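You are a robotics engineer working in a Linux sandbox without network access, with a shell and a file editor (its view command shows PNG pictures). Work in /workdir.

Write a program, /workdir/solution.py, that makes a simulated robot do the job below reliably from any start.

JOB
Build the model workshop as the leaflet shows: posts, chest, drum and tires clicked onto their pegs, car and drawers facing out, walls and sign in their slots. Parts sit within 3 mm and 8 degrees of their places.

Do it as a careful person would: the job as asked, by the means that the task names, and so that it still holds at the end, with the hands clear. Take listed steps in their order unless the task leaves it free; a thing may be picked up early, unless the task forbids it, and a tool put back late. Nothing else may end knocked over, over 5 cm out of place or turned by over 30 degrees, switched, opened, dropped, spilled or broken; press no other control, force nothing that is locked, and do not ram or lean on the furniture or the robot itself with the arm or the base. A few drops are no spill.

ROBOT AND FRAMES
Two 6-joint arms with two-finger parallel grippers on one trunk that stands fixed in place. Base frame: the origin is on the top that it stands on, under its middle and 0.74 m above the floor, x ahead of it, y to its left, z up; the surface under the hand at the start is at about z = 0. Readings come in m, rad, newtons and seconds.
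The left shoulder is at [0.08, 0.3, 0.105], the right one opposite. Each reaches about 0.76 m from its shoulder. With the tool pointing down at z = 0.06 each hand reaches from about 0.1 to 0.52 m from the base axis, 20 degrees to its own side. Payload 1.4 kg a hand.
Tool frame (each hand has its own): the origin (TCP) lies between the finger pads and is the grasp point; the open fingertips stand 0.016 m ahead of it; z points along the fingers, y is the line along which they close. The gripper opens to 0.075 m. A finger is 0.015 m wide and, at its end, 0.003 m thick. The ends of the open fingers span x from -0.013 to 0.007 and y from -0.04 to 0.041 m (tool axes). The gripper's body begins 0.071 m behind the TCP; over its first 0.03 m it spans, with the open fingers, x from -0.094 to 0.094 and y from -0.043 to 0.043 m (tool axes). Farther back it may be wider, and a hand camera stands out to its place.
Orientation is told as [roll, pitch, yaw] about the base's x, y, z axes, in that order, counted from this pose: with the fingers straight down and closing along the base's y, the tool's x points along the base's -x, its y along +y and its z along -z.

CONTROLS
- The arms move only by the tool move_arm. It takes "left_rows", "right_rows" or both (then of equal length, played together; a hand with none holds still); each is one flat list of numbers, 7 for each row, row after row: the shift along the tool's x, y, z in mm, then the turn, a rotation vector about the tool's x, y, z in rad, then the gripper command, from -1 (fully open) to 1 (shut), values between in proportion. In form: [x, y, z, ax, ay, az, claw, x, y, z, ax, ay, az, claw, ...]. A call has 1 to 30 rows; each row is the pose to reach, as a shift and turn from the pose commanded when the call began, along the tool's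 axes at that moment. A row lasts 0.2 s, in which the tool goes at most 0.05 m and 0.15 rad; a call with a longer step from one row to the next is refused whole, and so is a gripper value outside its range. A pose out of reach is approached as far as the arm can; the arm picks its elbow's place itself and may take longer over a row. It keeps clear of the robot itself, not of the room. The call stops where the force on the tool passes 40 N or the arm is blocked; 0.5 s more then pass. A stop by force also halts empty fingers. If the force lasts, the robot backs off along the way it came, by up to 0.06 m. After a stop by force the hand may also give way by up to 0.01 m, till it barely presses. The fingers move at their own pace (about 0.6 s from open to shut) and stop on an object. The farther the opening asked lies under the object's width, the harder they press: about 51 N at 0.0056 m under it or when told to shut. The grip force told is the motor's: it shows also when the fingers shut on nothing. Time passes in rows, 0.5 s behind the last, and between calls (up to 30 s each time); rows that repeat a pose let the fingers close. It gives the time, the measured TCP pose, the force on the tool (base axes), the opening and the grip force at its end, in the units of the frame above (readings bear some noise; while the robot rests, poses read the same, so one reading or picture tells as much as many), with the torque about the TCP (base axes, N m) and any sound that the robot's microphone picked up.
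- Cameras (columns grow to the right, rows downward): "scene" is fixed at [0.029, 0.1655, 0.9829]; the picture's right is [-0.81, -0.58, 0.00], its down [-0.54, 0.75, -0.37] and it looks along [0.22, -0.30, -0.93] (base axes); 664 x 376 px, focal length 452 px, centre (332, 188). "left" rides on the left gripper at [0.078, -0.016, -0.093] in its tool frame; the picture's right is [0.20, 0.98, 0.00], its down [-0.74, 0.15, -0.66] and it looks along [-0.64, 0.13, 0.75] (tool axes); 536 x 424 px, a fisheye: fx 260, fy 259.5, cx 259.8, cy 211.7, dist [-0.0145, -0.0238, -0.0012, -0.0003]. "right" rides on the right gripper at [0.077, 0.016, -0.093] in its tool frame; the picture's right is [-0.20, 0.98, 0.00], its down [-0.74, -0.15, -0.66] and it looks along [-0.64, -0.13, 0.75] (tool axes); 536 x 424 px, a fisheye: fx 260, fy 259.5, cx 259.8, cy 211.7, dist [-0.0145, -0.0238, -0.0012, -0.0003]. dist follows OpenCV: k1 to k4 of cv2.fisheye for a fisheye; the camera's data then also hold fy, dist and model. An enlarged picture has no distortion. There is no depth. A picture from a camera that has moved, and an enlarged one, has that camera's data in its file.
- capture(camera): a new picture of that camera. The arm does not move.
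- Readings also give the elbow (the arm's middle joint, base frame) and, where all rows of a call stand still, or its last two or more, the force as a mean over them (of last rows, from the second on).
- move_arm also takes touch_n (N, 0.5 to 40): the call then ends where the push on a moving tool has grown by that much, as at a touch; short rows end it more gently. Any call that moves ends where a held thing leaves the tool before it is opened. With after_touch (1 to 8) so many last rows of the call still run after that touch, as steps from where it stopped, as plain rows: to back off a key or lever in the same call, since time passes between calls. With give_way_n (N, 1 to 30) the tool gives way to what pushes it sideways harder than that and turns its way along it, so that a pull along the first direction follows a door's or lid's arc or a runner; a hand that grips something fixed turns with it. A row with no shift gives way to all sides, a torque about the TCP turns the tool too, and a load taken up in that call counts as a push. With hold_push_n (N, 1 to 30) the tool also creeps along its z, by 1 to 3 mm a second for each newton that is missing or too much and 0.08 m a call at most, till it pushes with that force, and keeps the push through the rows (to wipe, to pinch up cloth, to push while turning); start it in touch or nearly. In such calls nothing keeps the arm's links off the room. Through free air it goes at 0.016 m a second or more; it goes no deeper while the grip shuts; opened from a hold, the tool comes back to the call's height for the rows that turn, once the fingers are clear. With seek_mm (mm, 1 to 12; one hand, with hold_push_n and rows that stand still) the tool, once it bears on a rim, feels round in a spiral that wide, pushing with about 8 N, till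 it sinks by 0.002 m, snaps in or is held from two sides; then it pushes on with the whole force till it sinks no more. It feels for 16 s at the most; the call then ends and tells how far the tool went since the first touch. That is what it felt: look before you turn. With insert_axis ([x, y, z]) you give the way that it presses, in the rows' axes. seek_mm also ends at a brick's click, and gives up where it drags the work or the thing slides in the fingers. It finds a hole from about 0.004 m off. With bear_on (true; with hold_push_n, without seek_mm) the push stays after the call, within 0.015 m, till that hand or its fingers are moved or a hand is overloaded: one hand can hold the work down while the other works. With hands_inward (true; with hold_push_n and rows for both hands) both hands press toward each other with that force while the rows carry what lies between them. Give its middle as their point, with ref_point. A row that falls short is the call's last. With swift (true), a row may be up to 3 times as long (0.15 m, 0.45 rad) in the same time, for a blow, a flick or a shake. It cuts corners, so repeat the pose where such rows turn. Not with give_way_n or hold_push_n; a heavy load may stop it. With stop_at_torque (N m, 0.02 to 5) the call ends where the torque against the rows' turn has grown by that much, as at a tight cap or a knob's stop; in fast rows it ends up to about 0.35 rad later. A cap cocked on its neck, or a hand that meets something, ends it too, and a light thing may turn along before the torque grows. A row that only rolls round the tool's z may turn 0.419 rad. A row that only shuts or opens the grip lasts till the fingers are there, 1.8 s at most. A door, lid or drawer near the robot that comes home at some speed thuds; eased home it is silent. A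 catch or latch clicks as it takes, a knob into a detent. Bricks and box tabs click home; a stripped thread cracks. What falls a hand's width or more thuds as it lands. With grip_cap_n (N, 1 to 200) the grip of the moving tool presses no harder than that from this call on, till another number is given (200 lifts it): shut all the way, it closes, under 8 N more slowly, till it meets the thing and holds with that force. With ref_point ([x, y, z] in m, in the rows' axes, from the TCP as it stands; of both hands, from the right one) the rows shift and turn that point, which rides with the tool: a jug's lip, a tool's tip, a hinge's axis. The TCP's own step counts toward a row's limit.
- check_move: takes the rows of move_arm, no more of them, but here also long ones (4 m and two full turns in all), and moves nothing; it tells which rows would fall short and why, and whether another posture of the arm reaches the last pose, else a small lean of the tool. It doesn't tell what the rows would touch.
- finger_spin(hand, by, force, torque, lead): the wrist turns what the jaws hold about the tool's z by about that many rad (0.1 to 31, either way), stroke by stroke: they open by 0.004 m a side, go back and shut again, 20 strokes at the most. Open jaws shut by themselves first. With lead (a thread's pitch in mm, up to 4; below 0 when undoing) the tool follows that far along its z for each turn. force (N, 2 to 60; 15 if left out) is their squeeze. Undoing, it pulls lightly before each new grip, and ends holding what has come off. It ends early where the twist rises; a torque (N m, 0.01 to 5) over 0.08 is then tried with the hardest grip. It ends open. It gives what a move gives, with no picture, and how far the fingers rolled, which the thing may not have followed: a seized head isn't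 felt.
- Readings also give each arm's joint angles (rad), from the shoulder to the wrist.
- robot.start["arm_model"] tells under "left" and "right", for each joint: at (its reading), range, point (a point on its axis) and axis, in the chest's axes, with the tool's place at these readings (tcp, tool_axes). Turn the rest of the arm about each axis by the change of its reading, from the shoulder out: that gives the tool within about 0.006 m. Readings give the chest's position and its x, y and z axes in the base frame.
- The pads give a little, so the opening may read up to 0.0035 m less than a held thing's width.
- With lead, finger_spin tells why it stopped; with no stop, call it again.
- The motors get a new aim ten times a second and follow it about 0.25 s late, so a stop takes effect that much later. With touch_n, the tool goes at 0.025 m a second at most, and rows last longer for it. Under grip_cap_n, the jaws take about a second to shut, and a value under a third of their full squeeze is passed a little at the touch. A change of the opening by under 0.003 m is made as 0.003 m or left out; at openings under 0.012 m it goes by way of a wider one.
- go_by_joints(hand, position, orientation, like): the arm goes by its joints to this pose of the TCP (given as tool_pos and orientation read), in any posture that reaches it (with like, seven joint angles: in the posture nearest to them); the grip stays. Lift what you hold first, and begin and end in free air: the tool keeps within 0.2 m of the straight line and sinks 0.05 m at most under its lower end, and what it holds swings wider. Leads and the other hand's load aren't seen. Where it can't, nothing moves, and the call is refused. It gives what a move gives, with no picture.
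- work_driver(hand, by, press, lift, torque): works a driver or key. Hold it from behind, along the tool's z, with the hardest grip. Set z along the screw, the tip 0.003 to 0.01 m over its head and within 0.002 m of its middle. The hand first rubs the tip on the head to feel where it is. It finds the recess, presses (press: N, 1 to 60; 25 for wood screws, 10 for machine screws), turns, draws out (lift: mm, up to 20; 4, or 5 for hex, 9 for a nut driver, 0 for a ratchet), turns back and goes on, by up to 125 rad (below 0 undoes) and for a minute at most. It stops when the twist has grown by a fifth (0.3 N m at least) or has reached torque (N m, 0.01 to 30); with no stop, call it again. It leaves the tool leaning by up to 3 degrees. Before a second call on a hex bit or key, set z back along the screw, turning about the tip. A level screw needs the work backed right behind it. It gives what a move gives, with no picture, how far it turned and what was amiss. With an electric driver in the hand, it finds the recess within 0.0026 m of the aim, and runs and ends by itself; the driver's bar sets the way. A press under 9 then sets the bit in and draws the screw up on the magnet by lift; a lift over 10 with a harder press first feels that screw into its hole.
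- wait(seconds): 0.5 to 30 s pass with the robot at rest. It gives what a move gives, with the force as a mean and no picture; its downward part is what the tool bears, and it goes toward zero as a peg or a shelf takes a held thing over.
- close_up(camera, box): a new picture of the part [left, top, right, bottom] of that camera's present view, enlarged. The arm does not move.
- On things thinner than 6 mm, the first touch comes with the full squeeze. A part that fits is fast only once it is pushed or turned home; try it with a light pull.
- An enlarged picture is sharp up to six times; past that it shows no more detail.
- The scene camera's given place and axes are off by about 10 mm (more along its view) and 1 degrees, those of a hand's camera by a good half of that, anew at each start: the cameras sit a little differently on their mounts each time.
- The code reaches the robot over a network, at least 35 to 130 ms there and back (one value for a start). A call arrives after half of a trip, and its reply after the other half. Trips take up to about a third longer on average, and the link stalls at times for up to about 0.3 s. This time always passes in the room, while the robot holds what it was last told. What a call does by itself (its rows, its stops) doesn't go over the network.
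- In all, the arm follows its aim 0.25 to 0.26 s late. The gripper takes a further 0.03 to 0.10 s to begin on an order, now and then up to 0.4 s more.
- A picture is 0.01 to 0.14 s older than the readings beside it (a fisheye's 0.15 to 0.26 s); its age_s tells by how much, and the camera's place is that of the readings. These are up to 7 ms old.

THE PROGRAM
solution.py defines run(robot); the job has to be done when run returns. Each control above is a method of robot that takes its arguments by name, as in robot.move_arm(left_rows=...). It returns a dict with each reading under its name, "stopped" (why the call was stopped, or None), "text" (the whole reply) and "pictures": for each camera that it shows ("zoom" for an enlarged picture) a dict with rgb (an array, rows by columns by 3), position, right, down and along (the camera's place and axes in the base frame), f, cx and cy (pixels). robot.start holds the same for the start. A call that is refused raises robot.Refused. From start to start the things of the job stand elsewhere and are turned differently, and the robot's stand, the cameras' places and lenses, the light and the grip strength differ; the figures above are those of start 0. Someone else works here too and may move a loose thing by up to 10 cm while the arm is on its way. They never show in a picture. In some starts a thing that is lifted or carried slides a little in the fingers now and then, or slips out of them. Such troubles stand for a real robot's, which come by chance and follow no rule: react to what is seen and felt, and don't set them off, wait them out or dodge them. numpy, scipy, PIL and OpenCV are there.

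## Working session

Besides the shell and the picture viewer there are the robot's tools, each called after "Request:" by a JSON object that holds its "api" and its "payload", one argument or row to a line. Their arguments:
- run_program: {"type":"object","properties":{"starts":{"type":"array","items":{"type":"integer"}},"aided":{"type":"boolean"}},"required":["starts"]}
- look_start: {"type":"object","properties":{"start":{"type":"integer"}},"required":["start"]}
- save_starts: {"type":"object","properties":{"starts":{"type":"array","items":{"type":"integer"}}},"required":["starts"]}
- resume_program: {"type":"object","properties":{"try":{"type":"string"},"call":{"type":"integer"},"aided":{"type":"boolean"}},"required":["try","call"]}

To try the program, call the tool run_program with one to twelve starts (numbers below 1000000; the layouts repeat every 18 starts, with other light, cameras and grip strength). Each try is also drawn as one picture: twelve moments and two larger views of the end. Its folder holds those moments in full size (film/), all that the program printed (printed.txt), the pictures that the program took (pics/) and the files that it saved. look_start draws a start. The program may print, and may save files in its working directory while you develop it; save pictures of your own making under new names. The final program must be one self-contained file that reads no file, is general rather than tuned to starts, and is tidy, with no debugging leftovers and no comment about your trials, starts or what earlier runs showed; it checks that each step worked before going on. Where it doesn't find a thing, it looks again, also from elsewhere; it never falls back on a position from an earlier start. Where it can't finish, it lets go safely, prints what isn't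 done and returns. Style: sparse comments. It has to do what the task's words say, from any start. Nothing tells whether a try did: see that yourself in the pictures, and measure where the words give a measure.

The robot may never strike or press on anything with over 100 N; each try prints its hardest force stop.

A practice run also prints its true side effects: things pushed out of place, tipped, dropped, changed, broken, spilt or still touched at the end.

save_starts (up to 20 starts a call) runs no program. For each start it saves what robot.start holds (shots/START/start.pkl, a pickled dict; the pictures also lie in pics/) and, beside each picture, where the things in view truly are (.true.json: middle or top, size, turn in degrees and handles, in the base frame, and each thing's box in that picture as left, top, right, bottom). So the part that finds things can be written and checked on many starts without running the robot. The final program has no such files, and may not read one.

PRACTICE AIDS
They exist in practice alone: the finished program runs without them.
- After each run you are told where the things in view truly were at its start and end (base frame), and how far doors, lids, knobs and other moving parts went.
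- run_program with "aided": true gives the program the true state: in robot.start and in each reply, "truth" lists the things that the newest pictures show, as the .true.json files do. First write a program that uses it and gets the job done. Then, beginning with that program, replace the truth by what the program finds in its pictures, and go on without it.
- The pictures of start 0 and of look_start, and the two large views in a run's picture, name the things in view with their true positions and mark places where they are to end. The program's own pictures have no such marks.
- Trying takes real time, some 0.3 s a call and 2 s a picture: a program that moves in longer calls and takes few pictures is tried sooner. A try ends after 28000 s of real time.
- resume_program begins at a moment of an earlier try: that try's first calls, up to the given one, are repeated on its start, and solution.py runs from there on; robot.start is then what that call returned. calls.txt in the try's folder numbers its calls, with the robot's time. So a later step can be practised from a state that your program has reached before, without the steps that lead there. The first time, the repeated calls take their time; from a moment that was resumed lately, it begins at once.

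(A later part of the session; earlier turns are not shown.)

```bash
cd /workdir && ls -la . src exp runs && wc -l src/*.py && cat build.sh && cat src/a_geom.py src/b_arm.py
```

```text
.:
total 512
drwxr-xr-x 10 agent agent   4096 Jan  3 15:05 .
drwxr-xr-x 22 root  root    4096 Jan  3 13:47 ..
drwxr-xr-x  2 agent agent   4096 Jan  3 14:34 __pycache__
-rwxr-xr-x  1 agent agent    302 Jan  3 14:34 build.sh
-rw-r--r--  1 agent agent 180272 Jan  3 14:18 cal1.pkl
-rw-r--r--  1 agent agent  38169 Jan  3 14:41 cal2.pkl
-rw-r--r--  1 agent agent  86435 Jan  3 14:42 cal3.pkl
-rw-r--r--  1 agent agent   3049 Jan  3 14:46 cal4.pkl
-rw-r--r--  1 agent agent   1502 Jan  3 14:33 dev.py
drwxr-xr-x  2 agent agent   4096 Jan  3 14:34 exp
-rw-r--r--  1 agent agent   1430 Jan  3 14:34 fake.py
-rw-r--r--  1 agent agent    634 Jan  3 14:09 lib0.py
-rw-r--r--  1 agent agent    913 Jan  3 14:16 mont.py
drwxr-xr-x  2 agent agent   4096 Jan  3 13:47 pics
-rw-r--r--  1 agent agent   3048 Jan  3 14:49 refine.py
-rw-r--r--  1 agent agent   2883 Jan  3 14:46 rep.py
drwxr-xr-x 18 agent agent   4096 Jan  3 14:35 runs
drwxr-xr-x 20 agent agent   4096 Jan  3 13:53 shots
-rw-r--r--  1 agent agent  48356 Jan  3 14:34 solution.py
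drwxr-xr-x  2 agent agent   4096 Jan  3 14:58 src
drwxr-xr-x  3 agent agent   4096 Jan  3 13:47 start0
-rw-r--r--  1 agent agent   1040 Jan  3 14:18 t1.py
-rw-r--r--  1 agent agent    719 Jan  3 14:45 t10.py
-rw-r--r--  1 agent agent    715 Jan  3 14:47 t11.py
-rw-r--r--  1 agent agent    902 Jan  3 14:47 t12.py
-rw-r--r--  1 agent agent    704 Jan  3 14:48 t13.py
-rw-r--r--  1 agent agent   2242 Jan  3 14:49 t14.py
-rw-r--r--  1 agent agent   2411 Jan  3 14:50 t15.py
-rw-r--r--  1 agent agent   3315 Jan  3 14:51 t16.py
-rw-r--r--  1 agent agent   2078 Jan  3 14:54 t17.py
-rw-r--r--  1 agent agent   2324 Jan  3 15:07 t18.py
-rw-r--r--  1 agent agent   1346 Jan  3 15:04 t19.py
-rw-r--r--  1 agent agent   1927 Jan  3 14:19 t2.py
-rw-r--r--  1 agent agent    924 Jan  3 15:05 t20.py
-rw-r--r--  1 agent agent   1201 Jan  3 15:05 t21.py
-rw-r--r--  1 agent agent   2086 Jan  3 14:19 t3.py
-rw-r--r--  1 agent agent    886 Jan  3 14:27 t4.py
-rw-r--r--  1 agent agent    548 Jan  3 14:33 t5.py
-rw-r--r--  1 agent agent   1056 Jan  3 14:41 t6.py
-rw-r--r--  1 agent agent   1756 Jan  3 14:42 t7.py
-rw-r--r--  1 agent agent   1349 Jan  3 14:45 t8.py
-rw-r--r--  1 agent agent   1102 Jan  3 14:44 t9.py
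drwxr-xr-x  2 agent agent   4096 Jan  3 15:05 v

exp:
total 44
drwxr-xr-x  2 agent agent 4096 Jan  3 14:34 .
drwxr-xr-x 10 agent agent 4096 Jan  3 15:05 ..
-rw-r--r--  1 agent agent 2736 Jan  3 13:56 base.py
-rw-r--r--  1 agent agent 1039 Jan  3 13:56 e1.py
-rw-r--r--  1 agent agent 1362 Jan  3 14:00 e2.py
-rw-r--r--  1 agent agent  829 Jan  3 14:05 e3.py
-rw-r--r--  1 agent agent 1140 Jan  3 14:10 e4.py
-rw-r--r--  1 agent agent 2714 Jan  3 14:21 e5.py
-rw-r--r--  1 agent agent 2340 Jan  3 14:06 kin.py
-rw-r--r--  1 agent agent 1467 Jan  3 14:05 view.py
-rw-r--r--  1 agent agent 2619 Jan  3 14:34 x1.py

runs:
total 72
drwxr-xr-x 18 agent agent 4096 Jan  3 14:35 .
drwxr-xr-x 10 agent agent 4096 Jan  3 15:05 ..
drwxr-xr-x  3 agent agent 4096 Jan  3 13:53 002_start1
drwxr-xr-x  4 agent agent 4096 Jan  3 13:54 003_start0
drwxr-xr-x  4 agent agent 4096 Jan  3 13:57 004_start0
drwxr-xr-x  4 agent agent 4096 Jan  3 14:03 005_start8
drwxr-xr-x  4 agent agent 4096 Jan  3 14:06 006_start0
drwxr-xr-x  4 agent agent 4096 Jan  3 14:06 006_start13
drwxr-xr-x  4 agent agent 4096 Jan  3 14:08 007_start0
drwxr-xr-x  4 agent agent 4096 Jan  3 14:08 007_start10
drwxr-xr-x  4 agent agent 4096 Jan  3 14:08 007_start13
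drwxr-xr-x  4 agent agent 4096 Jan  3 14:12 008_start12
drwxr-xr-x  4 agent agent 4096 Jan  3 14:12 008_start4
drwxr-xr-x  4 agent agent 4096 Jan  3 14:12 008_start9
drwxr-xr-x  4 agent agent 4096 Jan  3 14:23 009_start13
drwxr-xr-x  4 agent agent 4096 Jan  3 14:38 010_start0
drwxr-xr-x  4 agent agent 4096 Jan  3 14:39 010_start13
drwxr-xr-x  4 agent agent 4096 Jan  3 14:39 010_start7

src:
total 92
drwxr-xr-x  2 agent agent  4096 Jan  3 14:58 .
drwxr-xr-x 10 agent agent  4096 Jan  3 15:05 ..
-rw-r--r--  1 agent agent  5983 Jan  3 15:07 a_geom.py
-rw-r--r--  1 agent agent  7049 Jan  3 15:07 b_arm.py
-rw-r--r--  1 agent agent 12511 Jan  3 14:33 c_vision.py
-rw-r--r--  1 agent agent  9466 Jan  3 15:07 d_parts.py
-rw-r--r--  1 agent agent  8846 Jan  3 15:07 e_motion.py
-rw-r--r--  1 agent agent  6004 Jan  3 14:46 f_calib.py
-rw-r--r--  1 agent agent  6626 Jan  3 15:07 g_cell.py
-rw-r--r--  1 agent agent  7715 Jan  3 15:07 h_plan.py
-rw-r--r--  1 agent agent  2034 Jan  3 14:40 z_debug.py
  194 src/a_geom.py
  157 src/b_arm.py
  268 src/c_vision.py
  168 src/d_parts.py
  180 src/e_motion.py
  124 src/f_calib.py
  141 src/g_cell.py
  142 src/h_plan.py
   41 src/z_debug.py
 1415 total
#!/bin/bash
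# build.sh            -> final program;  build.sh dev [extra files] -> with the debugging layer
cd /workdir
if [ "$1" = dev ]; then shift; cat src/[a-y]_*.py src/z_debug.py "$@" > solution.py; else cat src/[a-y]_*.py > solution.py; fi
python3 -m py_compile solution.py && wc -l solution.py
"""Builds the model workshop with two arms, guided by the hand cameras."""
import functools
import itertools

import cv2
import numpy as np
from numpy.linalg import inv
from scipy.optimize import least_squares
from scipy.spatial import ConvexHull
from scipy.spatial.distance import cdist

MM = 0.001
DEG = np.pi / 180
EX, EY, EZ = np.eye(3)
HANDS = ("left", "right")


class Trouble(Exception):
    """A step did not work out."""


# ---------------------------------------------------------------- geometry

def rot(v):
    return cv2.Rodrigues(np.asarray(v, float))[0]


def rotvec(R):
    w = 0.5 * np.array([R[2, 1] - R[1, 2], R[0, 2] - R[2, 0], R[1, 0] - R[0, 1]])
    s, c = np.linalg.norm(w), 0.5 * (R[0, 0] + R[1, 1] + R[2, 2] - 1)
    if s < 1e-4 and c < 0:
        return cv2.Rodrigues(np.ascontiguousarray(R[:3, :3]))[0].ravel()
    return w if s < 1e-9 else w * (np.arctan2(s, c) / s)


def about(axis, a):
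    """Rotations about a base axis, for an angle or an array of them."""
    i, j = (axis + 1) % 3, (axis + 2) % 3
    R = np.zeros(np.shape(a) + (3, 3))
    R[..., axis, axis] = 1
    R[..., i, i] = R[..., j, j] = np.cos(a)
    R[..., i, j], R[..., j, i] = -np.sin(a), np.sin(a)
    return R


def pose(R=np.eye(3), p=(0, 0, 0)):
    T = np.zeros(np.broadcast_shapes(np.shape(R)[:-2], np.shape(p)[:-1]) + (4, 4))
    T[..., :3, :3], T[..., :3, 3], T[..., 3, 3] = R, p, 1
    return T


def shift(x, y, z):
    return pose(p=(x, y, z))


def turn(v):
    return pose(rot(v))


def apply(T, P):
    return np.asarray(P) @ T[:3, :3].T + T[:3, 3]


def apply_all(T, P):
    return P @ np.swapaxes(T[..., :3, :3], -1, -2) + T[..., None, :3, 3]


def nudge(T, d):
    """T shifted by d[:3] and turned about its origin by d[3:], in the outer axes."""
    return pose(rot(d[3:]) @ T[:3, :3], T[:3, 3] + d[:3])


def delta(A, B):
    """The nudge that takes A to B."""
    return np.r_[B[:3, 3] - A[:3, 3], rotvec(B[:3, :3] @ A[:3, :3].T)]


def lifted(T, h):
    return shift(0, 0, h) @ T


def norm(v):
    return np.linalg.norm(v, axis=-1)


def unit(v):
    v = np.asarray(v, float)
    return v / np.maximum(norm(v), 1e-12)[..., None]


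def swing(a, b):
    """The least rotation that takes direction a to direction b."""
    w = np.cross(unit(a), unit(b))
    return rot(unit(w) * np.arctan2(norm(w), unit(a) @ unit(b)))


def heading(v):
    return np.arctan2(v[1], v[0])


def wrap(a, period=2 * np.pi):
    return (a + period / 2) % period - period / 2


def ramp(x, lo, hi):
    return np.clip((x - lo) / (hi - lo), 0, 1)


class Solid:
    """A convex piece, given by its corners in mm."""

    def __init__(self, corners, colour=None):
        self.colour = colour
        pts = np.asarray(corners, float) * MM
        hull = ConvexHull(pts)
        self.points = pts[hull.vertices]
        self.centre = self.points.mean(0)
        self.radius = norm(self.points - self.centre).max()
        _, first, face = np.unique(np.round(hull.equations, 5) + 0.0, axis=0, return_index=True, return_inverse=True)
        face = face.ravel()
        self.n, self.d = hull.equations[first, :3], hull.equations[first, 3]
        ends, sides = [], []
        for i, (tri, near) in enumerate(zip(hull.simplices, hull.neighbors)):
            for k, j in enumerate(near):
                if j > i and face[i] != face[j]:
                    ends.append(pts[np.delete(tri, k)])
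                    sides.append((face[i], face[j]))
        self.ends, self.sides = np.array(ends), np.array(sides)
        self.sharp = (self.n[self.sides[:, 0]] * self.n[self.sides[:, 1]]).sum(1) < 0.5

    def entry(self, eye, D, grow=0.0):
        """Where the rays eye + t D go in; inf for those that miss."""
        slope = D @ self.n.T
        t = -(self.n @ eye + self.d - grow) / np.where(np.abs(slope) < 1e-12, 1e-12, slope)
        near = np.where(slope < 0, t, -np.inf).max(1)
        far = np.where(slope >= 0, t, np.inf).min(1)
        return np.where((near < far) & (far > 0), near, np.inf)

    def gap(self, P):
        return (P @ self.n.T + self.d).max(-1)


def span(v):
    return (-v, v) if np.isscalar(v) else v


def box(x, y, z, colour=None):
    return Solid(list(itertools.product(span(x), span(y), span(z))), colour)


def ring(r, z, at=(0, 0), n=24):
    a = np.arange(n) * 2 * np.pi / n
    return np.c_[at[0] + r * np.cos(a), at[1] + r * np.sin(a), np.full(n, z)]


def lathe(profile, colour=None, at=(0, 0), n=24):
    return Solid(np.vstack([ring(r, z, at, n) for r, z in profile]), colour)


def patch(corners, facing, cue, weight=1.0):
    """The outline of a flat mark (mm) whose inside is richer in `cue`."""
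    P = np.asarray(corners, float) * MM
    out = []
    for a, b in zip(P, np.roll(P, -1, 0)):
        away = unit(np.cross(b - a, facing))
        away *= np.sign(away @ (a - P.mean(0)))
        out.append((a, b, away, np.asarray(facing, float), cue, weight))
    return out


def rect(x, y, z):
    x, y = span(x), span(y)
    return np.array([(x[0], y[0], z), (x[1], y[0], z), (x[1], y[1], z), (x[0], y[1], z)], float)


class Block:
    """A box that is in the way, given by its extents (mm) in the frame T."""

    def __init__(self, x, y, z, T=np.eye(4), owner=None):
        self.extents, self.owner = (x, y, z), owner
        ends = np.sort([span(x), span(y), span(z)]) * MM
        self.T, self.half = T @ shift(*ends.mean(1)), (ends[:, 1] - ends[:, 0]) / 2
        reach = np.abs(self.T[:3, :3]) @ self.half
        self.lo, self.hi = self.T[:3, 3] - reach, self.T[:3, 3] + reach

    def gap(self, P):
        d = np.abs((P - self.T[:3, 3]) @ self.T[:3, :3]) - self.half
        return norm(np.maximum(d, 0)) + np.minimum(d.max(-1), 0)

    def skin(self, spacing):
        """Points all over the box, in the outer frame."""
        axes = [np.linspace(-h, h, int(np.ceil(2 * h / spacing)) + 1) for h in self.half]
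        P = np.array(list(itertools.product(*axes)))
        return apply(self.T, P[(np.abs(P) > self.half - 1e-9).any(1)])


# ---------------------------------------------------------------- the arms' geometry (the left mirrors the right)

DOWN = np.diag([-1.0, 1, -1])
MIRROR = np.diag([1.0, -1, 1, 1])
BASE = np.array([0.06, -0.3, 0.105])
SHOULDER, LINKS, KINK = 0.02, np.array([0.264, 0.2522, 0.074]), 0.2401
WRIST_TO_TCP = np.array([0.044, 0, 0.1663])
Q_LOW = np.array([-1.7, -1.2, 0.45, -1.45, 0.45, -2.02])
Q_HIGH = np.array([2.0, 1.95, 2.75, 1.51, 2.69, 2.02])
OPEN = 0.075
TABLE = 0.002
FAR = 0.04
# A finger's back edge and thickness (mm) at stations along the tool's z; its front edge is straight.
FINGER_Z = (-66, -54, -52, -46, -33, -13, -8, 16)
FINGER_BACK = (-94, -94, -87, -67, -47, -27.5, -23.6, -5)
FINGER_THICK = (23, 23, 23, 22, 16.5, 8.6, 6.7, 3)
FINGER_FRONT = 6.5


def side(hand):
    return 1 if hand == "right" else -1


def chain(hand, Q):
    """The tool's pose, and the shoulder, elbow, wrist joints and wrist motor, for joint angles Q."""
    Q = np.asarray(Q, float)
    pitch = np.cumsum(Q[..., 1:4], -1) - [0, KINK, 0]
    steps = np.stack([np.sin(pitch), 0 * pitch, np.cos(pitch)], -1) * LINKS[:, None]
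    steps = np.concatenate([0 * steps[..., :1, :] + [SHOULDER, 0, 0], steps], -2)
    swivel = about(2, Q[..., 0])
    joints = BASE + np.cumsum(steps, -2) @ np.swapaxes(swivel, -1, -2)
    wrist = swivel @ about(1, pitch[..., 2] - np.pi)
    R = wrist @ about(0, np.pi / 2 - Q[..., 4]) @ about(2, -Q[..., 5]) @ DOWN
    T = pose(R, joints[..., 3, :] + R @ WRIST_TO_TCP)
    joints = np.concatenate([joints, joints[..., 3:, :] + 0.045 * wrist[..., None, :, 0]], -2)
    return (T, joints) if hand == "right" else (MIRROR @ T @ MIRROR, joints * [1, -1, 1])


def forward(hand, Q):
    return chain(hand, Q)[0]


def inverse(hand, T):
    """Joint angles for tool poses; the elbow comes out straight for those beyond reach."""
    T = T if hand == "right" else MIRROR @ T @ MIRROR
    W = T[..., :3, 3] - T[..., :3, :3] @ WRIST_TO_TCP - BASE
    q1 = np.arctan2(W[..., 1], W[..., 0])
    N = about(2, -q1) @ T[..., :3, :3] @ DOWN
    lean = np.arctan2(N[..., 0, 2], N[..., 2, 2])
    out = norm(W[..., :2]) - SHOULDER + LINKS[2] * np.sin(lean)
    up = W[..., 2] + LINKS[2] * np.cos(lean)
    a, b = LINKS[:2]
    bend = np.arccos(np.clip((out ** 2 + up ** 2 - a * a - b * b) / (2 * a * b), -1, 1))
    q2 = np.arctan2(out, up) - np.arctan2(b * np.sin(bend), a + b * np.cos(bend))
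    q5 = np.arcsin(np.clip(N[..., 1, 2], -1, 1)) + np.pi / 2
    return np.stack([q1, q2, bend + KINK, lean + np.pi - q2 - bend - KINK, q5,
                     np.arctan2(-N[..., 1, 0], N[..., 1, 1])], -1)


def finger_points():
    """Points on a finger; y counts outward from its pad."""
    points = []
    for z in (16, 12.5, 9, 5, 1, -3, -8, -13, -19, -26, -33, -40, -46, -54, -66):
        back, thick = np.interp(z, FINGER_Z, FINGER_BACK), np.interp(z, FINGER_Z, FINGER_THICK)
        n = int((FINGER_FRONT - back) / (5 if z > -10 else 11)) + 2
        points += [(x, y, z) for x in np.linspace(back, FINGER_FRONT, n) for y in (0, thick)]
    return np.array(points) * MM


FINGER = finger_points()


def hand_balls(hand, opening, stride=1):
    """Balls that cover the hand, as rows of x, y, z and radius in the tool's frame."""
    finger = np.c_[FINGER + [0, opening / 2, 0], np.full(len(FINGER), (stride - 1) * MM)][::stride]
    plate = [(x, y, -76, 14) for x in (-82, -57, -31, -6) for y in (-32, -11, 11, 32)]
    motor = [(-44, 0, z, 34) for z in (-105, -130, -155, -175)] + [(-83, y, -99, 15) for y in (-6, 6)]
    camera = [(x, side(hand) * (x + 15) * 0.17, -122 + (x + 15) * 0.12, 9) for x in range(0, 70, 12)]
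    camera.append((88, side(hand) * 18, -107, 17))
    return np.vstack([finger, finger * [1, -1, 1, 1], np.array(plate + motor + camera) * MM])


def arm_balls(joints):
    """Balls that cover the links, for rows of joint places."""
    stations = [(0, 0.6, 55), (0, 0.8, 55), (1, 0, 60), (1, 0.2, 75), (1, 0.4, 70), (1, 0.6, 60), (1, 0.8, 55),
                (2, 0, 52), (2, 0.5, 48), (3, 0, 45), (3, 1, 42)]
    k, part, radius = np.array(stations).T
    a, b = joints[..., k.astype(int), :], joints[..., k.astype(int) + 1, :]
    return a + (b - a) * part[:, None], radius * MM


def least_gap(P, radii, blocks, floor):
    """For each row of balls, its least distance from the blocks and the floor, up to FAR."""
    gaps = np.minimum((P[..., 2] - radii - floor).min(1), FAR)
    rows, r = np.repeat(np.arange(len(P)), P.shape[1]), np.tile(radii, len(P))
    P = P.reshape(-1, 3)
    lo, hi = (P - (r + FAR)[:, None]).T.copy(), (P + (r + FAR)[:, None]).T.copy()
    least, most = lo.min(1), hi.max(1)
    for b in blocks:
        if (b.hi > least).all() and (b.lo < most).all():
            near = np.flatnonzero((lo[2] < b.hi[2]) & (lo[1] < b.hi[1]) & (hi[1] > b.lo[1])
                                  & (lo[0] < b.hi[0]) & (hi[0] > b.lo[0]))
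            np.minimum.at(gaps, rows[near], b.gap(P[near]) - r[near])
    return gaps


def between(a, b, step=0.025):
    return np.linspace(a, b, int(np.abs(b - a).max() / step) + 2)


def route(start, goal, gaps, margin, rng):
    """Joint waypoints that keep the margin, or less of it near the ends; None if none are found."""
    ends = np.array([start, goal])
    slack = gaps(ends) - 1.5 * MM

    def free(a, b):
        Q = between(a, b)
        need = np.minimum(margin, (slack + 0.03 * np.maximum(norm(Q[:, None] - ends) - 0.1, 0)).min(1))
        return all((gaps(Q[k::3]) >= need[k::3]).all() for k in range(min(3, len(Q))))

    def shorten(path):
        kept = [0]
        while kept[-1] < len(path) - 1:
            i = kept[-1]
            kept.append(next(j for j in range(len(path) - 1, i, -1) if j == i + 1 or free(path[i], path[j])))
        return [path[i] for i in kept]

    if free(start, goal):
        return [start, goal]
    for back, up in ((0.1, 0), (0.2, 0), (0.15, 0.15), (0.35, 0), (0.3, 0.3), (0.55, 0.1)):
        a, b = np.clip(ends - [0, back, up, -up, 0, 0], Q_LOW, Q_HIGH - 0.05)
        if free(start, a) and free(b, goal) and free(a, b):
            return shorten([start, a, b, goal])
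    trees = [([start], [0]), ([goal], [0])]
    lo, hi = np.maximum(ends.min(0) - 0.8, Q_LOW + 0.05), np.minimum(ends.max(0) + 0.8, Q_HIGH - 0.05)
    for k in range(700):
        target, tips = rng.uniform(lo, hi), []
        for nodes, parents in trees[::1 if k % 2 else -1]:
            i = norm(np.array(nodes) - target).argmin()
            if not tips:
                target = nodes[i] + unit(target - nodes[i]) * rng.uniform(0.1, 0.7)
            if not free(nodes[i], target):
                break
            nodes.append(target)
            parents.append(i)
            tips.append(i)
        if len(tips) == 2:
            halves = []
            for nodes, parents in trees:
                line = [len(nodes) - 1]
                while line[-1]:
                    line.append(parents[line[-1]])
                halves.append([nodes[i] for i in line])
            return shorten(halves[0][::-1] + halves[1][1:])
    return None
```

```bash
cd /workdir && cat src/c_vision.py src/d_parts.py
```

```text
# ---------------------------------------------------------------- pictures

# Middle hue, its half width (degrees), and the saturations between which the colour sets in.
HUES = {"yellow": (52, 9, 0.30, 0.60), "orange": (22, 11, 0.35, 0.70), "red": (357, 14, 0.15, 0.50),
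        "blue": (220, 22, 0.15, 0.45), "green": (128, 35, 0.15, 0.45), "brick": (10, 13, 0.25, 0.50)}


class View:
    """A picture with its lens and the pose of its camera."""

    def __init__(self, picture, T, gains=(1, 1, 1)):
        self.rgb = picture["rgb"].astype(np.float32) * (np.float32(gains) / 255)
        self.f = np.array([picture["f"], picture.get("fy", picture["f"])])
        self.c = np.array([picture["cx"], picture["cy"]])
        self.dist = picture["dist"] if picture.get("model") == "fisheye" else None
        self.size = np.array(self.rgb.shape[1::-1])
        self.T = T
        self.cues = {}

    @property
    def eye(self):
        return self.T[:3, 3]

    def bend(self, a):
        k, b = self.dist, a * a
        return a * (1 + b * (k[0] + b * (k[1] + b * (k[2] + b * k[3]))))

    def project(self, P):
        d = (np.asarray(P) - self.eye) @ self.T[:3, :3]
        if self.dist is None:
            return self.c + self.f * d[..., :2] / np.maximum(d[..., 2:], 1e-4)
        r = np.maximum(norm(d[..., :2]), 1e-9)
        a = np.minimum(np.arctan2(r, d[..., 2]), 1.5)
        return self.c + self.f * d[..., :2] * (self.bend(a) / r)[..., None]

    def rays(self, uv):
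        m = (np.asarray(uv, float) - self.c) / self.f
        if self.dist is not None:
            r, grid = np.maximum(norm(m), 1e-9), np.linspace(0, 1.5, 400)
            m = m * (np.tan(np.interp(r, self.bend(grid), grid)) / r)[..., None]
        return unit(np.concatenate([m, np.ones_like(m[..., :1])], -1)) @ self.T[:3, :3].T

    def on_level(self, uv, z):
        D = self.rays(uv)
        return self.eye + D * ((z - self.eye[2]) / np.minimum(D[..., 2], -1e-3))[..., None]

    def shows(self, uv, margin=3):
        ok = ((uv > margin) & (uv < self.size - margin)).all(-1)
        return ok if self.dist is None else ok & (norm(uv - self.c) < 0.97 * self.f[0] - margin)

    def cue(self, name):
        if name not in self.cues:
            self.cues[name] = self.make_cue(name)
        return self.cues[name]

    def make_cue(self, name):
        if name == "smooth":
            return cv2.GaussianBlur(self.rgb, (0, 0), 0.7)
        if name == "hsv":
            return cv2.cvtColor(self.cue("smooth"), cv2.COLOR_RGB2HSV)
        if name == "any":
            return np.sqrt(self.cue("smooth") + 0.02)
        r, g, b = cv2.split(self.cue("smooth"))
        if name in ("light", "dark"):
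            light = np.sqrt((r + g + b) / 3 + 0.02)
            return 2 * light if name == "light" else -2 * light
        if name == "paint":
            return 2 * (np.minimum(r, g) - b) / (np.maximum(r, g) + 0.1)
        hue, sat, val = cv2.split(self.cue("hsv"))
        middle, half, lo, hi = HUES[name]
        near = ramp(np.abs(wrap(hue - middle, 360)), half + 5, half - 2)
        return (near * ramp(sat, lo, hi) * ramp(val, 0.06, 0.14)).astype(np.float32)

    def read(self, name, uv):
        uv = np.asarray(uv, np.float32) - 0.5
        if uv.ndim == 2:
            return self.read(name, uv[:, None] + 0.5)[:, 0]
        return cv2.remap(self.cue(name), uv, None, cv2.INTER_LINEAR, borderMode=cv2.BORDER_REPLICATE)


class Shape:
    """Convex pieces and flat marks."""

    def __init__(self, solids, marks=(), creases=0.3):
        self.solids, self.marks, self.creases = list(solids), list(marks), creases
        self.points = np.vstack([s.points for s in self.solids])
        self.lo, self.hi = self.points.min(0), self.points.max(0)
        self.centre = (self.lo + self.hi) / 2
        self.radius = norm(self.points - self.centre).max()

    def entry(self, T, eye, D, grow=0.0, colour=None):
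        eye, D = apply(inv(T), eye), D @ T[:3, :3]
        t = np.full(len(D), np.inf)
        for s in self.solids:
            if colour is None or s.colour == colour:
                to = s.centre - eye
                near = np.flatnonzero(norm(np.cross(D, to)) < (s.radius + 2 * abs(grow)) * norm(D))
                if len(near):
                    t[near] = np.minimum(t[near], s.entry(eye, D[near], grow))
        return t

    def edges(self, eye):
        """The edges that face the eye, as ends, outward ways, cues, weights and whether they are rims."""
        A, B, O, cue, weight, rim = [], [], [], [], [], []
        for s in self.solids:
            if s.colour is None:
                continue
            front = (s.n @ eye + s.d > 0)[s.sides]
            outline = front[:, 0] != front[:, 1]
            keep = outline | (front[:, 0] & s.sharp & (self.creases > 0))
            A += list(s.ends[keep, 0])
            B += list(s.ends[keep, 1])
            O += list(s.n[s.sides[keep]].sum(1))
            cue += [s.colour if o else "any" for o in outline[keep]]
            weight += [1.0 if o else self.creases for o in outline[keep]]
            rim += list(outline[keep])
        for a, b, away, facing, name, w in self.marks:
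            if facing @ unit(eye - a) > 0.08:
                for store, value in zip((A, B, O, cue, weight, rim), (a, b, away, name, w, False)):
                    store.append(value)
        return [np.array(v) for v in (A, B, O, cue, weight, rim)]


class Contour:
    """Points on the visible edges of a shape in one view."""

    def __init__(self, shape, T, view, blockers=(), spacing=5.0):
        self.view, self.uv = view, ()
        A, B, O, cue, weight, rim = shape.edges(apply(inv(T), view.eye))
        if not len(A):
            return
        step = spacing * max(norm(apply(T, shape.centre) - view.eye), 0.08) / view.f[0]
        length = norm(B - A)
        ends = np.cumsum(length)
        at = np.arange(step / 2, ends[-1], max(step, ends[-1] / 2500))
        e = np.searchsorted(ends, at)
        P = apply(T, B[e] + (A[e] - B[e]) * ((ends[e] - at) / length[e])[:, None])
        uv = view.project(P)
        keep = view.shows(uv) & ((P - view.eye) @ view.T[:3, 2] > 0.01)
        P, uv, e = P[keep], uv[keep], e[keep]
        keep = shape.entry(T, view.eye, P - view.eye, -0.1 * MM) > 0.999
        for other, at_pose, grow in blockers:
            keep[keep] = other.entry(at_pose, view.eye, P[keep] - view.eye, grow) > 1
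        P, uv, e = P[keep], uv[keep], e[keep]
        along = view.project(P + unit(B - A)[e] @ T[:3, :3].T * 1e-4) - uv
        n = unit(along[:, ::-1] * [1, -1])
        n *= np.where(((view.project(P + O[e] @ T[:3, :3].T * 1e-4) - uv) * n).sum(1) < 0, -1, 1)[:, None]
        self.cue, self.weight = cue[e].astype("U8"), weight[e] * ramp(norm(along) / 1e-4 * step / spacing, 0, 0.7)
        beside = view.rays(uv + 2 * n)
        for colour in set(self.cue[rim[e]]):
            inner = np.flatnonzero(rim[e] & (self.cue == colour))
            inner = inner[np.isfinite(shape.entry(T, view.eye, beside[inner], colour=colour))]
            self.cue[inner] = "any"
            self.weight[inner] *= shape.creases
        keep = self.weight > 0.05
        self.cue, self.weight, self.edge = self.cue[keep], self.weight[keep], e[keep]
        self.local, self.uv, self.n = apply(inv(T), P[keep]), uv[keep], n[keep]

    def scan(self, reach):
        """How edge-like the picture is across each point, out to `reach` pixels."""
        self.step = max(0.5, reach / 24)
        self.s = np.arange(-int(reach / self.step) - 1, int(reach / self.step) + 2) * self.step
        self.strength = np.zeros((len(self.uv), len(self.s)), np.float32)
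        side = self.n[:, ::-1] * [1, -1]
        gap = max(1.0, self.step)

        def fall(name, i, by):
            line = self.uv[i, None] + self.s[:, None] * self.n[i, None]
            return sum(self.view.read(name, line + (k * side[i] - by * self.n[i])[:, None])
                       - self.view.read(name, line + (k * side[i] + by * self.n[i])[:, None]) for k in (-1, 1)) / 2

        for name in set(self.cue):
            i = np.flatnonzero(self.cue == name)
            if name == "any":
                self.strength[i] = 1.2 * norm(fall("any", i, gap))
            elif name in HUES:
                gate = 0.08 + np.clip(1.5 * fall(name, i, gap + 1), 0, 1)
                self.strength[i] = 3 * norm(fall("any", i, gap)) * gate
            else:
                self.strength[i] = np.maximum(fall(name, i, gap), 0)
        self.score = self.strength / (self.strength + 0.1)

    def offsets(self, T):
        return ((self.view.project(apply(T, self.local)) - self.uv) * self.n).sum(1)

    def slopes(self, T):
        P = apply(T, self.local)
        uv = self.view.project(P)
        G = np.stack([((self.view.project(P + 1e-5 * e) - uv) * self.n).sum(1) for e in np.eye(3)], 1) / 1e-5
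        return np.c_[G, np.cross(P - T[:3, 3], G)]

    def score_at(self, offsets):
        k = np.clip(np.rint((offsets - self.s[0]) / self.step).astype(int), 0, len(self.s) - 1)
        return self.score[np.arange(len(self.uv)), k]

    def peaks(self, offsets, width):
        """The edge that each point most likely belongs to, and how sure that is."""
        S = self.strength
        top = (S[:, 1:-1] >= S[:, :-2]) & (S[:, 1:-1] > S[:, 2:])
        merit = top * np.sqrt(S[:, 1:-1]) * np.exp(-0.5 * ((self.s[1:-1] - offsets[:, None]) / width) ** 2)
        i, k = np.arange(len(S)), merit.argmax(1) + 1
        a, b, c = S[i, k - 1], S[i, k], S[i, k + 1]
        fine = np.clip(0.5 * (c - a) / np.maximum(2 * b - a - c, 1e-6), -0.5, 0.5)
        return self.s[k] + fine * self.step, ramp(b, 0.03, 0.15) * (merit.max(1) > 0)


class Fit:
    """A pose with the share of edges that back it, their number, and its covariance."""

    def __init__(self, T, share=0.0, count=0.0, cov=None, contours=()):
        self.T, self.share, self.count, self.cov, self.contours = T, share, count, cov, contours


def spread(mm, deg):
    return np.diag(np.r_[np.broadcast_to(mm, 3) * MM, np.broadcast_to(deg, 3) * DEG] ** 2)


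def search(contours, T, mean, cov):
    """The best pose within the scanned reach, by a narrowing random search."""
    rng = np.random.default_rng(0)
    J = [c.slopes(T) for c in contours]
    total = sum(c.weight.sum() for c in contours)
    info, off = inv(cov), delta(mean, T)
    reach = min(c.s[-1] for c in contours)
    seen = sum(j.T @ (j * c.weight[:, None]) for j, c in zip(J, contours)) / total
    best, C = np.zeros(6), inv(info + seen / (0.5 * reach) ** 2)
    centre, scores = best, [c.score for c in contours]
    for blur in (7, 7, 5, 3, 3, 1):
        D = np.vstack([best, rng.normal(size=(300, 6)) @ np.linalg.cholesky(C).T + centre])
        for c, raw in zip(contours, scores):
            c.score = cv2.blur(cv2.dilate(raw, np.ones((1, blur), np.uint8)), (blur, 1))
        merit = sum(c.score_at(D @ j.T) @ c.weight for j, c in zip(J, contours)) / total
        merit -= 0.004 * (((D + off) @ info) * (D + off)).sum(1)
        elite = D[np.argsort(-merit)[:25]]
        best, centre, C = elite[0], elite.mean(0), 0.15 * C + np.cov(elite.T)
    return nudge(T, best)


def fit(shape, T, cov, views, blockers=(), reach=(12, 5), mean=None):
    """Fits the shape's edges to the views, from T, which is known to within cov."""
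    mean = T if mean is None else mean
    info, H, contours = inv(cov), None, []
    for r in reach:
        contours = [Contour(shape, T, v, blockers, 7.0 if r > 6 else 4.0) for v in views]
        contours = [c for c in contours if len(c.uv)]
        if sum(len(c.uv) for c in contours) < 8:
            return Fit(T, cov=cov)
        for c in contours:
            c.scan(r)
        if r > 6:
            T = search(contours, T, mean, cov)
            continue
        for width in (r, r / 2, r / 3, r / 4, 1.0):
            H, g = info.copy(), -info @ delta(mean, T)
            for c in contours:
                now = c.offsets(T)
                goal, sure = c.peaks(now, max(width, 1.5))
                c.miss = goal - now
                c.backed = sure * ramp(np.abs(c.miss), 2.2, 1.2)
                w = 0.5 * c.weight * sure / (1 + (c.miss / max(width, 1.0)) ** 2) ** 2
                J = c.slopes(T)
                H += J.T @ (J * w[:, None])
                g += J.T @ (w * c.miss)
            T = nudge(T, np.linalg.solve(H, g))
    count = sum(c.weight @ c.backed for c in contours)
    return Fit(T, count / sum(c.weight.sum() for c in contours), count, inv(H), contours)


# ---------------------------------------------------------------- the kit (mm; z up, the open side toward -y)

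BOTH = (-1, 1)
UPRIGHT, ON_SIDE, UPSIDE_DOWN = np.eye(3), about(1, np.pi / 2), about(0, np.pi)
ON_FACE, ON_BACK = about(0, np.pi / 2), about(0, -np.pi / 2)
LEANS = np.arange(0, 360, 6) * DEG


class Kind:
    """What is known of a part beforehand.

    bulk: boxes that cover it. rests: the ways in which it can lie. order: its symmetry about z (0 if round).
    pinches: where it can be held, as point, closing axis, width, depth past the point, and cost."""

    def __init__(self, name, shape, bulk, pinches=(), rests=(UPRIGHT,), order=1, colour=None, rise=0.026):
        self.name, self.shape, self.rests, self.order, self.colour = name, shape, rests, order, colour
        self.rise, self.blocks = rise, [Block(*extents) for extents in bulk]
        self.skin = np.vstack([b.skin(0.014) for b in self.blocks])
        self.turns = pose(about(2, np.arange(order or 24) * 2 * np.pi / (order or 24)))
        grasps, self.widths, self.costs = [], [], []
        for (point, axis, width, depth, cost), sign in itertools.product(pinches, BOTH):
            across = turn(np.cross(EY, axis) * np.pi / 2) @ pose(about(2, (sign < 0) * np.pi) @ about(1, LEANS))
            G = shift(*np.multiply(point, MM)) @ across @ shift(-MM, 0, (depth - 16) * MM)
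            balls = np.vstack([hand_balls(hand, (width + 1.6) * MM) for hand in HANDS])
            gap = np.min([s.gap(apply_all(G, balls[:, :3])) for s in shape.solids], 0) - 1.4 * balls[:, 3]
            grasps.append(G)
            self.widths.append(width * MM)
            self.costs.append(np.where(gap.min(1) > 0, cost, np.inf))
        self.grasps, self.widths, self.costs = np.array(grasps), np.array(self.widths), np.array(self.costs)

    def resting(self, R, xy, level=TABLE):
        """The pose in which it lies on a level, turned by R, with its middle over xy."""
        low = (self.shape.points @ np.swapaxes(R, -1, -2))[..., 2].min(-1)
        p = np.asarray(xy)[..., :2] - (R @ self.shape.centre)[..., :2]
        return pose(R, np.concatenate([p, np.broadcast_to(level - low, p.shape[:-1])[..., None]], -1))


def hole(r, z, facing, at=(0, 0)):
    return patch(ring(r, z, at, 16), facing, "dark")


def on_faces(x, z, cue, sides=range(4), y=2.5, faces=BOTH):
    """Sides of a rectangle (bottom, right, top, left) that is drawn on a plate's faces."""
    corners = rect(x, z, 0)[:, [0, 2, 1]]
    return [patch(corners + s * y * EY, s * EY, cue)[k] for s in faces for k in sides]


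def slab_kind():
    marks = patch(rect(100, (68.5, 73.5), 0), EZ, "dark") + patch(rect(120, 80, 0), EZ, "any")
    for s in BOTH:
        marks += patch(rect((s * 107.45, s * 112.5), 56, 0), EZ, "dark")
    for x, y in (((-98.2, -96.4), (-67, 57)), ((21.4, 23.2), (-67, 57)), ((-97, 22), (55.9, 57.7)),
                 ((-97, 22), (-68.1, -66.3))):
        marks += [m for m in patch(rect(x, y, 0), EZ, "paint", 0.7) if norm(m[1] - m[0]) > 0.01]
    for x in -104.8 + 13.97 * np.arange(15):
        marks += patch([(x, -78, 0), (x + 7.2, -78, 0), (x + 13.9, -71.4, 0), (x + 6.7, -71.4, 0)], EZ, "paint", 0.7)
    return Kind("slab", Shape([box(120, 80, (-17, 0))], marks), [(120, 80, (-17, 0))])


def post_kind():
    solids = [lathe([(9.4, 0), (9.4, 7.6), (8.7, 8.3)], "yellow"), lathe([(2.85, 25), (2.85, 43), (1.9, 44)], "any"),
              lathe([(6.3, 8.3), (7, 9), (7, 24.2), (6.2, 25)], "yellow")]
    pinches = [((0, 0, 18), EY, 14, 6, 0), ((0, 0, 21), EY, 14, 5.5, 0.2)]
    bulk = [(9.4, 9.4, (0, 8.3)), (7, 7, (8.3, 25)), (3, 3, (25, 44))]
    return Kind("post", Shape(solids, hole(3.1, 0, -EZ)), bulk, pinches, (UPRIGHT, about(1, 98 * DEG)), 0, "yellow")


def drum_kind():
    solids = [lathe([(7.85, 0), (7.85, 21.8)], "orange"), lathe([(8.2, 21.8), (8.2, 23)], "orange")]
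    solids += [lathe([(7.8, z - 0.6), (8.2, z), (7.8, z + 0.6)], "any") for z in (8, 15)]
    pinches = [((0, 0, 15), EY, 16, 6, 0)]
    return Kind("drum", Shape(solids, hole(3.05, 0, -EZ)), [(8, 8, (0, 23))], pinches,
                (UPRIGHT, ON_SIDE, UPSIDE_DOWN), 0, "orange")


def tires_kind():
    solids = [lathe([(8.5, 0), (9.45, 0.95), (9.45, 21.2), (8.5, 22.2)], "dark")]
    marks = hole(5, 22.2, EZ) + patch(ring(4.1, 22.2, n=16), EZ, "light") + hole(3.05, 0, -EZ)
    return Kind("tires", Shape(solids, marks), [(9.5, 9.5, (0, 22))], [((0, 0, 14), EY, 19, 6, 0)],
                (UPRIGHT, ON_SIDE, UPSIDE_DOWN), 0, "rubber")


def chest_kind():
    marks = hole(2.05, 0, -EZ, (-10, 0)) + hole(2.05, 0, -EZ, (10, 0)) + patch(rect(16, 7.2, 28), EZ, "dark")
    marks += on_faces(16, (5.3, 6.5), "dark", (0, 2), 7.7)
    pinches = [((0, 0, 19), EY, 15.4, 7, 0), ((0, 0, 18), EX, 33.6, 5.5, 0.2), ((0, 0, 14), EZ, 28, 5.5, 0.4)]
    rests = (UPRIGHT, ON_FACE, ON_BACK, UPSIDE_DOWN, ON_SIDE, ON_SIDE.T)
    return Kind("chest", Shape([box(16.8, 7.7, (0, 27.3), "red")], marks), [(17, 8, (0, 28))], pinches, rests, 1, "red")


def deck_kind():
    solids = [box(24.7, 58, (0, 8.7), "blue"), box(51, 8, (0, 8.5), "blue")]
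    marks = [m for m in patch(rect(11, 52, 8.8), EZ, "blue") if abs(m[2][0]) > 0.5]
    for s in BOTH:
        solids += [box((s * 22.6, s * 24.9), 58, (8.7, 11.5), "yellow"), box(22.4, (s * 56, s * 58), (8.7, 14.5), "yellow")]
        marks += hole(3.5, 8.5, EZ, (s * 43, 0)) + hole(3.5, 0, -EZ, (s * 43, 0))
    pinches = [((0, s * y, 7), EX, 49.6, 5, cost) for s in BOTH for y, cost in ((18, 0), (32, 0.8))]
    bulk = [(25, 58, (0, 11)), (51, 8, (0, 9))] + [(23, (s * 55, s * 58), (0, 15)) for s in BOTH]
    return Kind("deck", Shape(solids, marks), bulk, pinches, order=2, colour="blue")


def car_kind():
    def mirrored(points):
        return [(s * x, y, z) for x, y, z in points for s in BOTH]

    body = [(16.8, -52.5, 8.5), (16.8, -52.5, 13.5), (4, -52.5, 15), (19.2, -37.5, 5), (19.2, -37.5, 17),
            (18.2, -45.5, 5.5), (17.9, -46.5, 16.5), (4, -47.5, 18.3), (4, -19.5, 19.7), (18.9, -19.5, 18),
            (19.2, 36.5, 5), (19.2, 36.5, 17.7), (4, 36.5, 19.7), (17.2, 52.5, 7.8), (17.2, 52.5, 15.2),
            (4, 52.5, 16.7), (18.2, 46.5, 5.5), (4, 47.5, 19)]
    cabin = [(16.7, -18.5, 18.2), (16.7, 35.5, 18.2), (14.2, -5, 28), (14.2, 19.5, 28)]
    solids = [Solid(mirrored(body), "green"), Solid(mirrored(cabin)), box(19, 35, (0, 4))]
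    marks = []
    for s in BOTH:
        marks += patch([(s, -19.5, 20.4), (s, -48.4, 18.5), (s * 4.5, -48.4, 18.5), (s * 4.5, -19.5, 20.4)], EZ, "light")
        marks += patch([(s * 17.2, -17, 18.9), (s * 17.2, 33.6, 18.9), (s * 14.9, 18.7, 27.3), (s * 14.9, -3.8, 27.3)],
                       unit(s * EX + 0.3 * EZ), "dark")
    for low, high in (((15.6, -16, 20), (14.3, -4.7, 28.3)), ((15.2, 33.8, 19.2), (12.6, 20.4, 28.1))):
        a, b, c, d = mirrored([low, high])
        marks += patch([a, b, d, c], unit(np.sign(low[1]) * EY + 1.3 * EZ), "dark")
    pinches = [((0, y, 14), EX, 38.5, 5.5, abs(y) / 40) for y in (0, -16, 16)]
    return Kind("car", Shape(solids, marks, 0), [(20, 52.5, (0, 20)), (17, (-18, 35), (20, 29))], pinches, colour="green")


def plate_pinches(points, depth, lever):
    return [((s * x, 0, z), EY, 5, depth, (x / lever) ** 2) for x, z in points for s in BOTH if x or s > 0]


def long_wall_kind():
    marks = on_faces(34, (0, 62), "any", (1, 2, 3))
    for s in BOTH:
        marks += on_faces((s * 51.1, s * 97.1), (33, 64), "light")
        marks += on_faces((s * 34, s * 112.5), (20.1, 23.3), "light", (0, 2))
    shape = Shape([box(112.5, 2.5, (0, 80), "any"), box(99.5, 2.3, (-9.5, 0))], marks)
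    pinches = plate_pinches(((0, 68), (25, 68), (50, 68), (75, 68), (98, 66)), 12, 55)
    return Kind("long wall", shape, [(112.5, 2.5, (-9.5, 80))], pinches, order=2, rise=0.02)


def side_wall_kind():
    solids = [box(68, 2.5, (0, 67.8), "any"), box(55, 2.3, (-9.5, 0))]
    for end, notch, lead in ((-68, -56.75, -59.75), (68, -51.3, -48.3)):
        outline = ((end, 67.8), (end, 80), (lead, 80), (notch, 77), (notch, 67.8))
        solids.append(Solid([(x, s * 2.6, z) for x, z in outline for s in BOTH], "light"))
    marks = on_faces(27.4, (27.5, 54.4), "light") + on_faces(68, (17.1, 19.8), "light", (0, 2))
    pinches = plate_pinches(((0, 68), (18, 68), (36, 68), (55, 58), (55, 20)), 12, 45)
    return Kind("side wall", Shape(solids, marks, 0), [(68, 2.5, (-9.5, 80))], pinches, rise=0.02)


def sign_kind():
    solids = [box(117, 2.3, (0, 27.6), "blue")] + [box((s * 117, s * 122), 6, (0, 28), "light") for s in BOTH]
    bulk = [(117, 2.5, (0, 28))] + [((s * 117, s * 122), 6, (0, 28)) for s in BOTH]
    pinches = plate_pinches(((0, 22), (25, 22), (50, 22), (80, 22)), 7, 50)
    return Kind("sign", Shape(solids), bulk, pinches, order=2, colour="blue", rise=0.02)


SLAB, POST, DRUM, TIRES, CHEST = slab_kind(), post_kind(), drum_kind(), tires_kind(), chest_kind()
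DECK, CAR, LONG_WALL, SIDE_WALL, SIGN = deck_kind(), car_kind(), long_wall_kind(), side_wall_kind(), sign_kind()


def seat(x, y, z=0, yaw=0):
    return pose(about(2, yaw * DEG), np.array([x, y, z]) * MM)


# The leaflet's steps: each part with its place on the slab.
STEPS = [(POST, seat(-81, 2)), (POST, seat(5, 2)), (DECK, seat(-38, 2, 25)), (CAR, seat(-38, 2, 33.7)),
         (CHEST, seat(62, 48)), (TIRES, seat(52, -44)), (DRUM, seat(82, 0)), (LONG_WALL, seat(0, 71)),
         (SIDE_WALL, seat(-110, 0, 0, 90)), (SIDE_WALL, seat(110, 0, 0, 90)), (SIGN, seat(0, -54, 68))]
```

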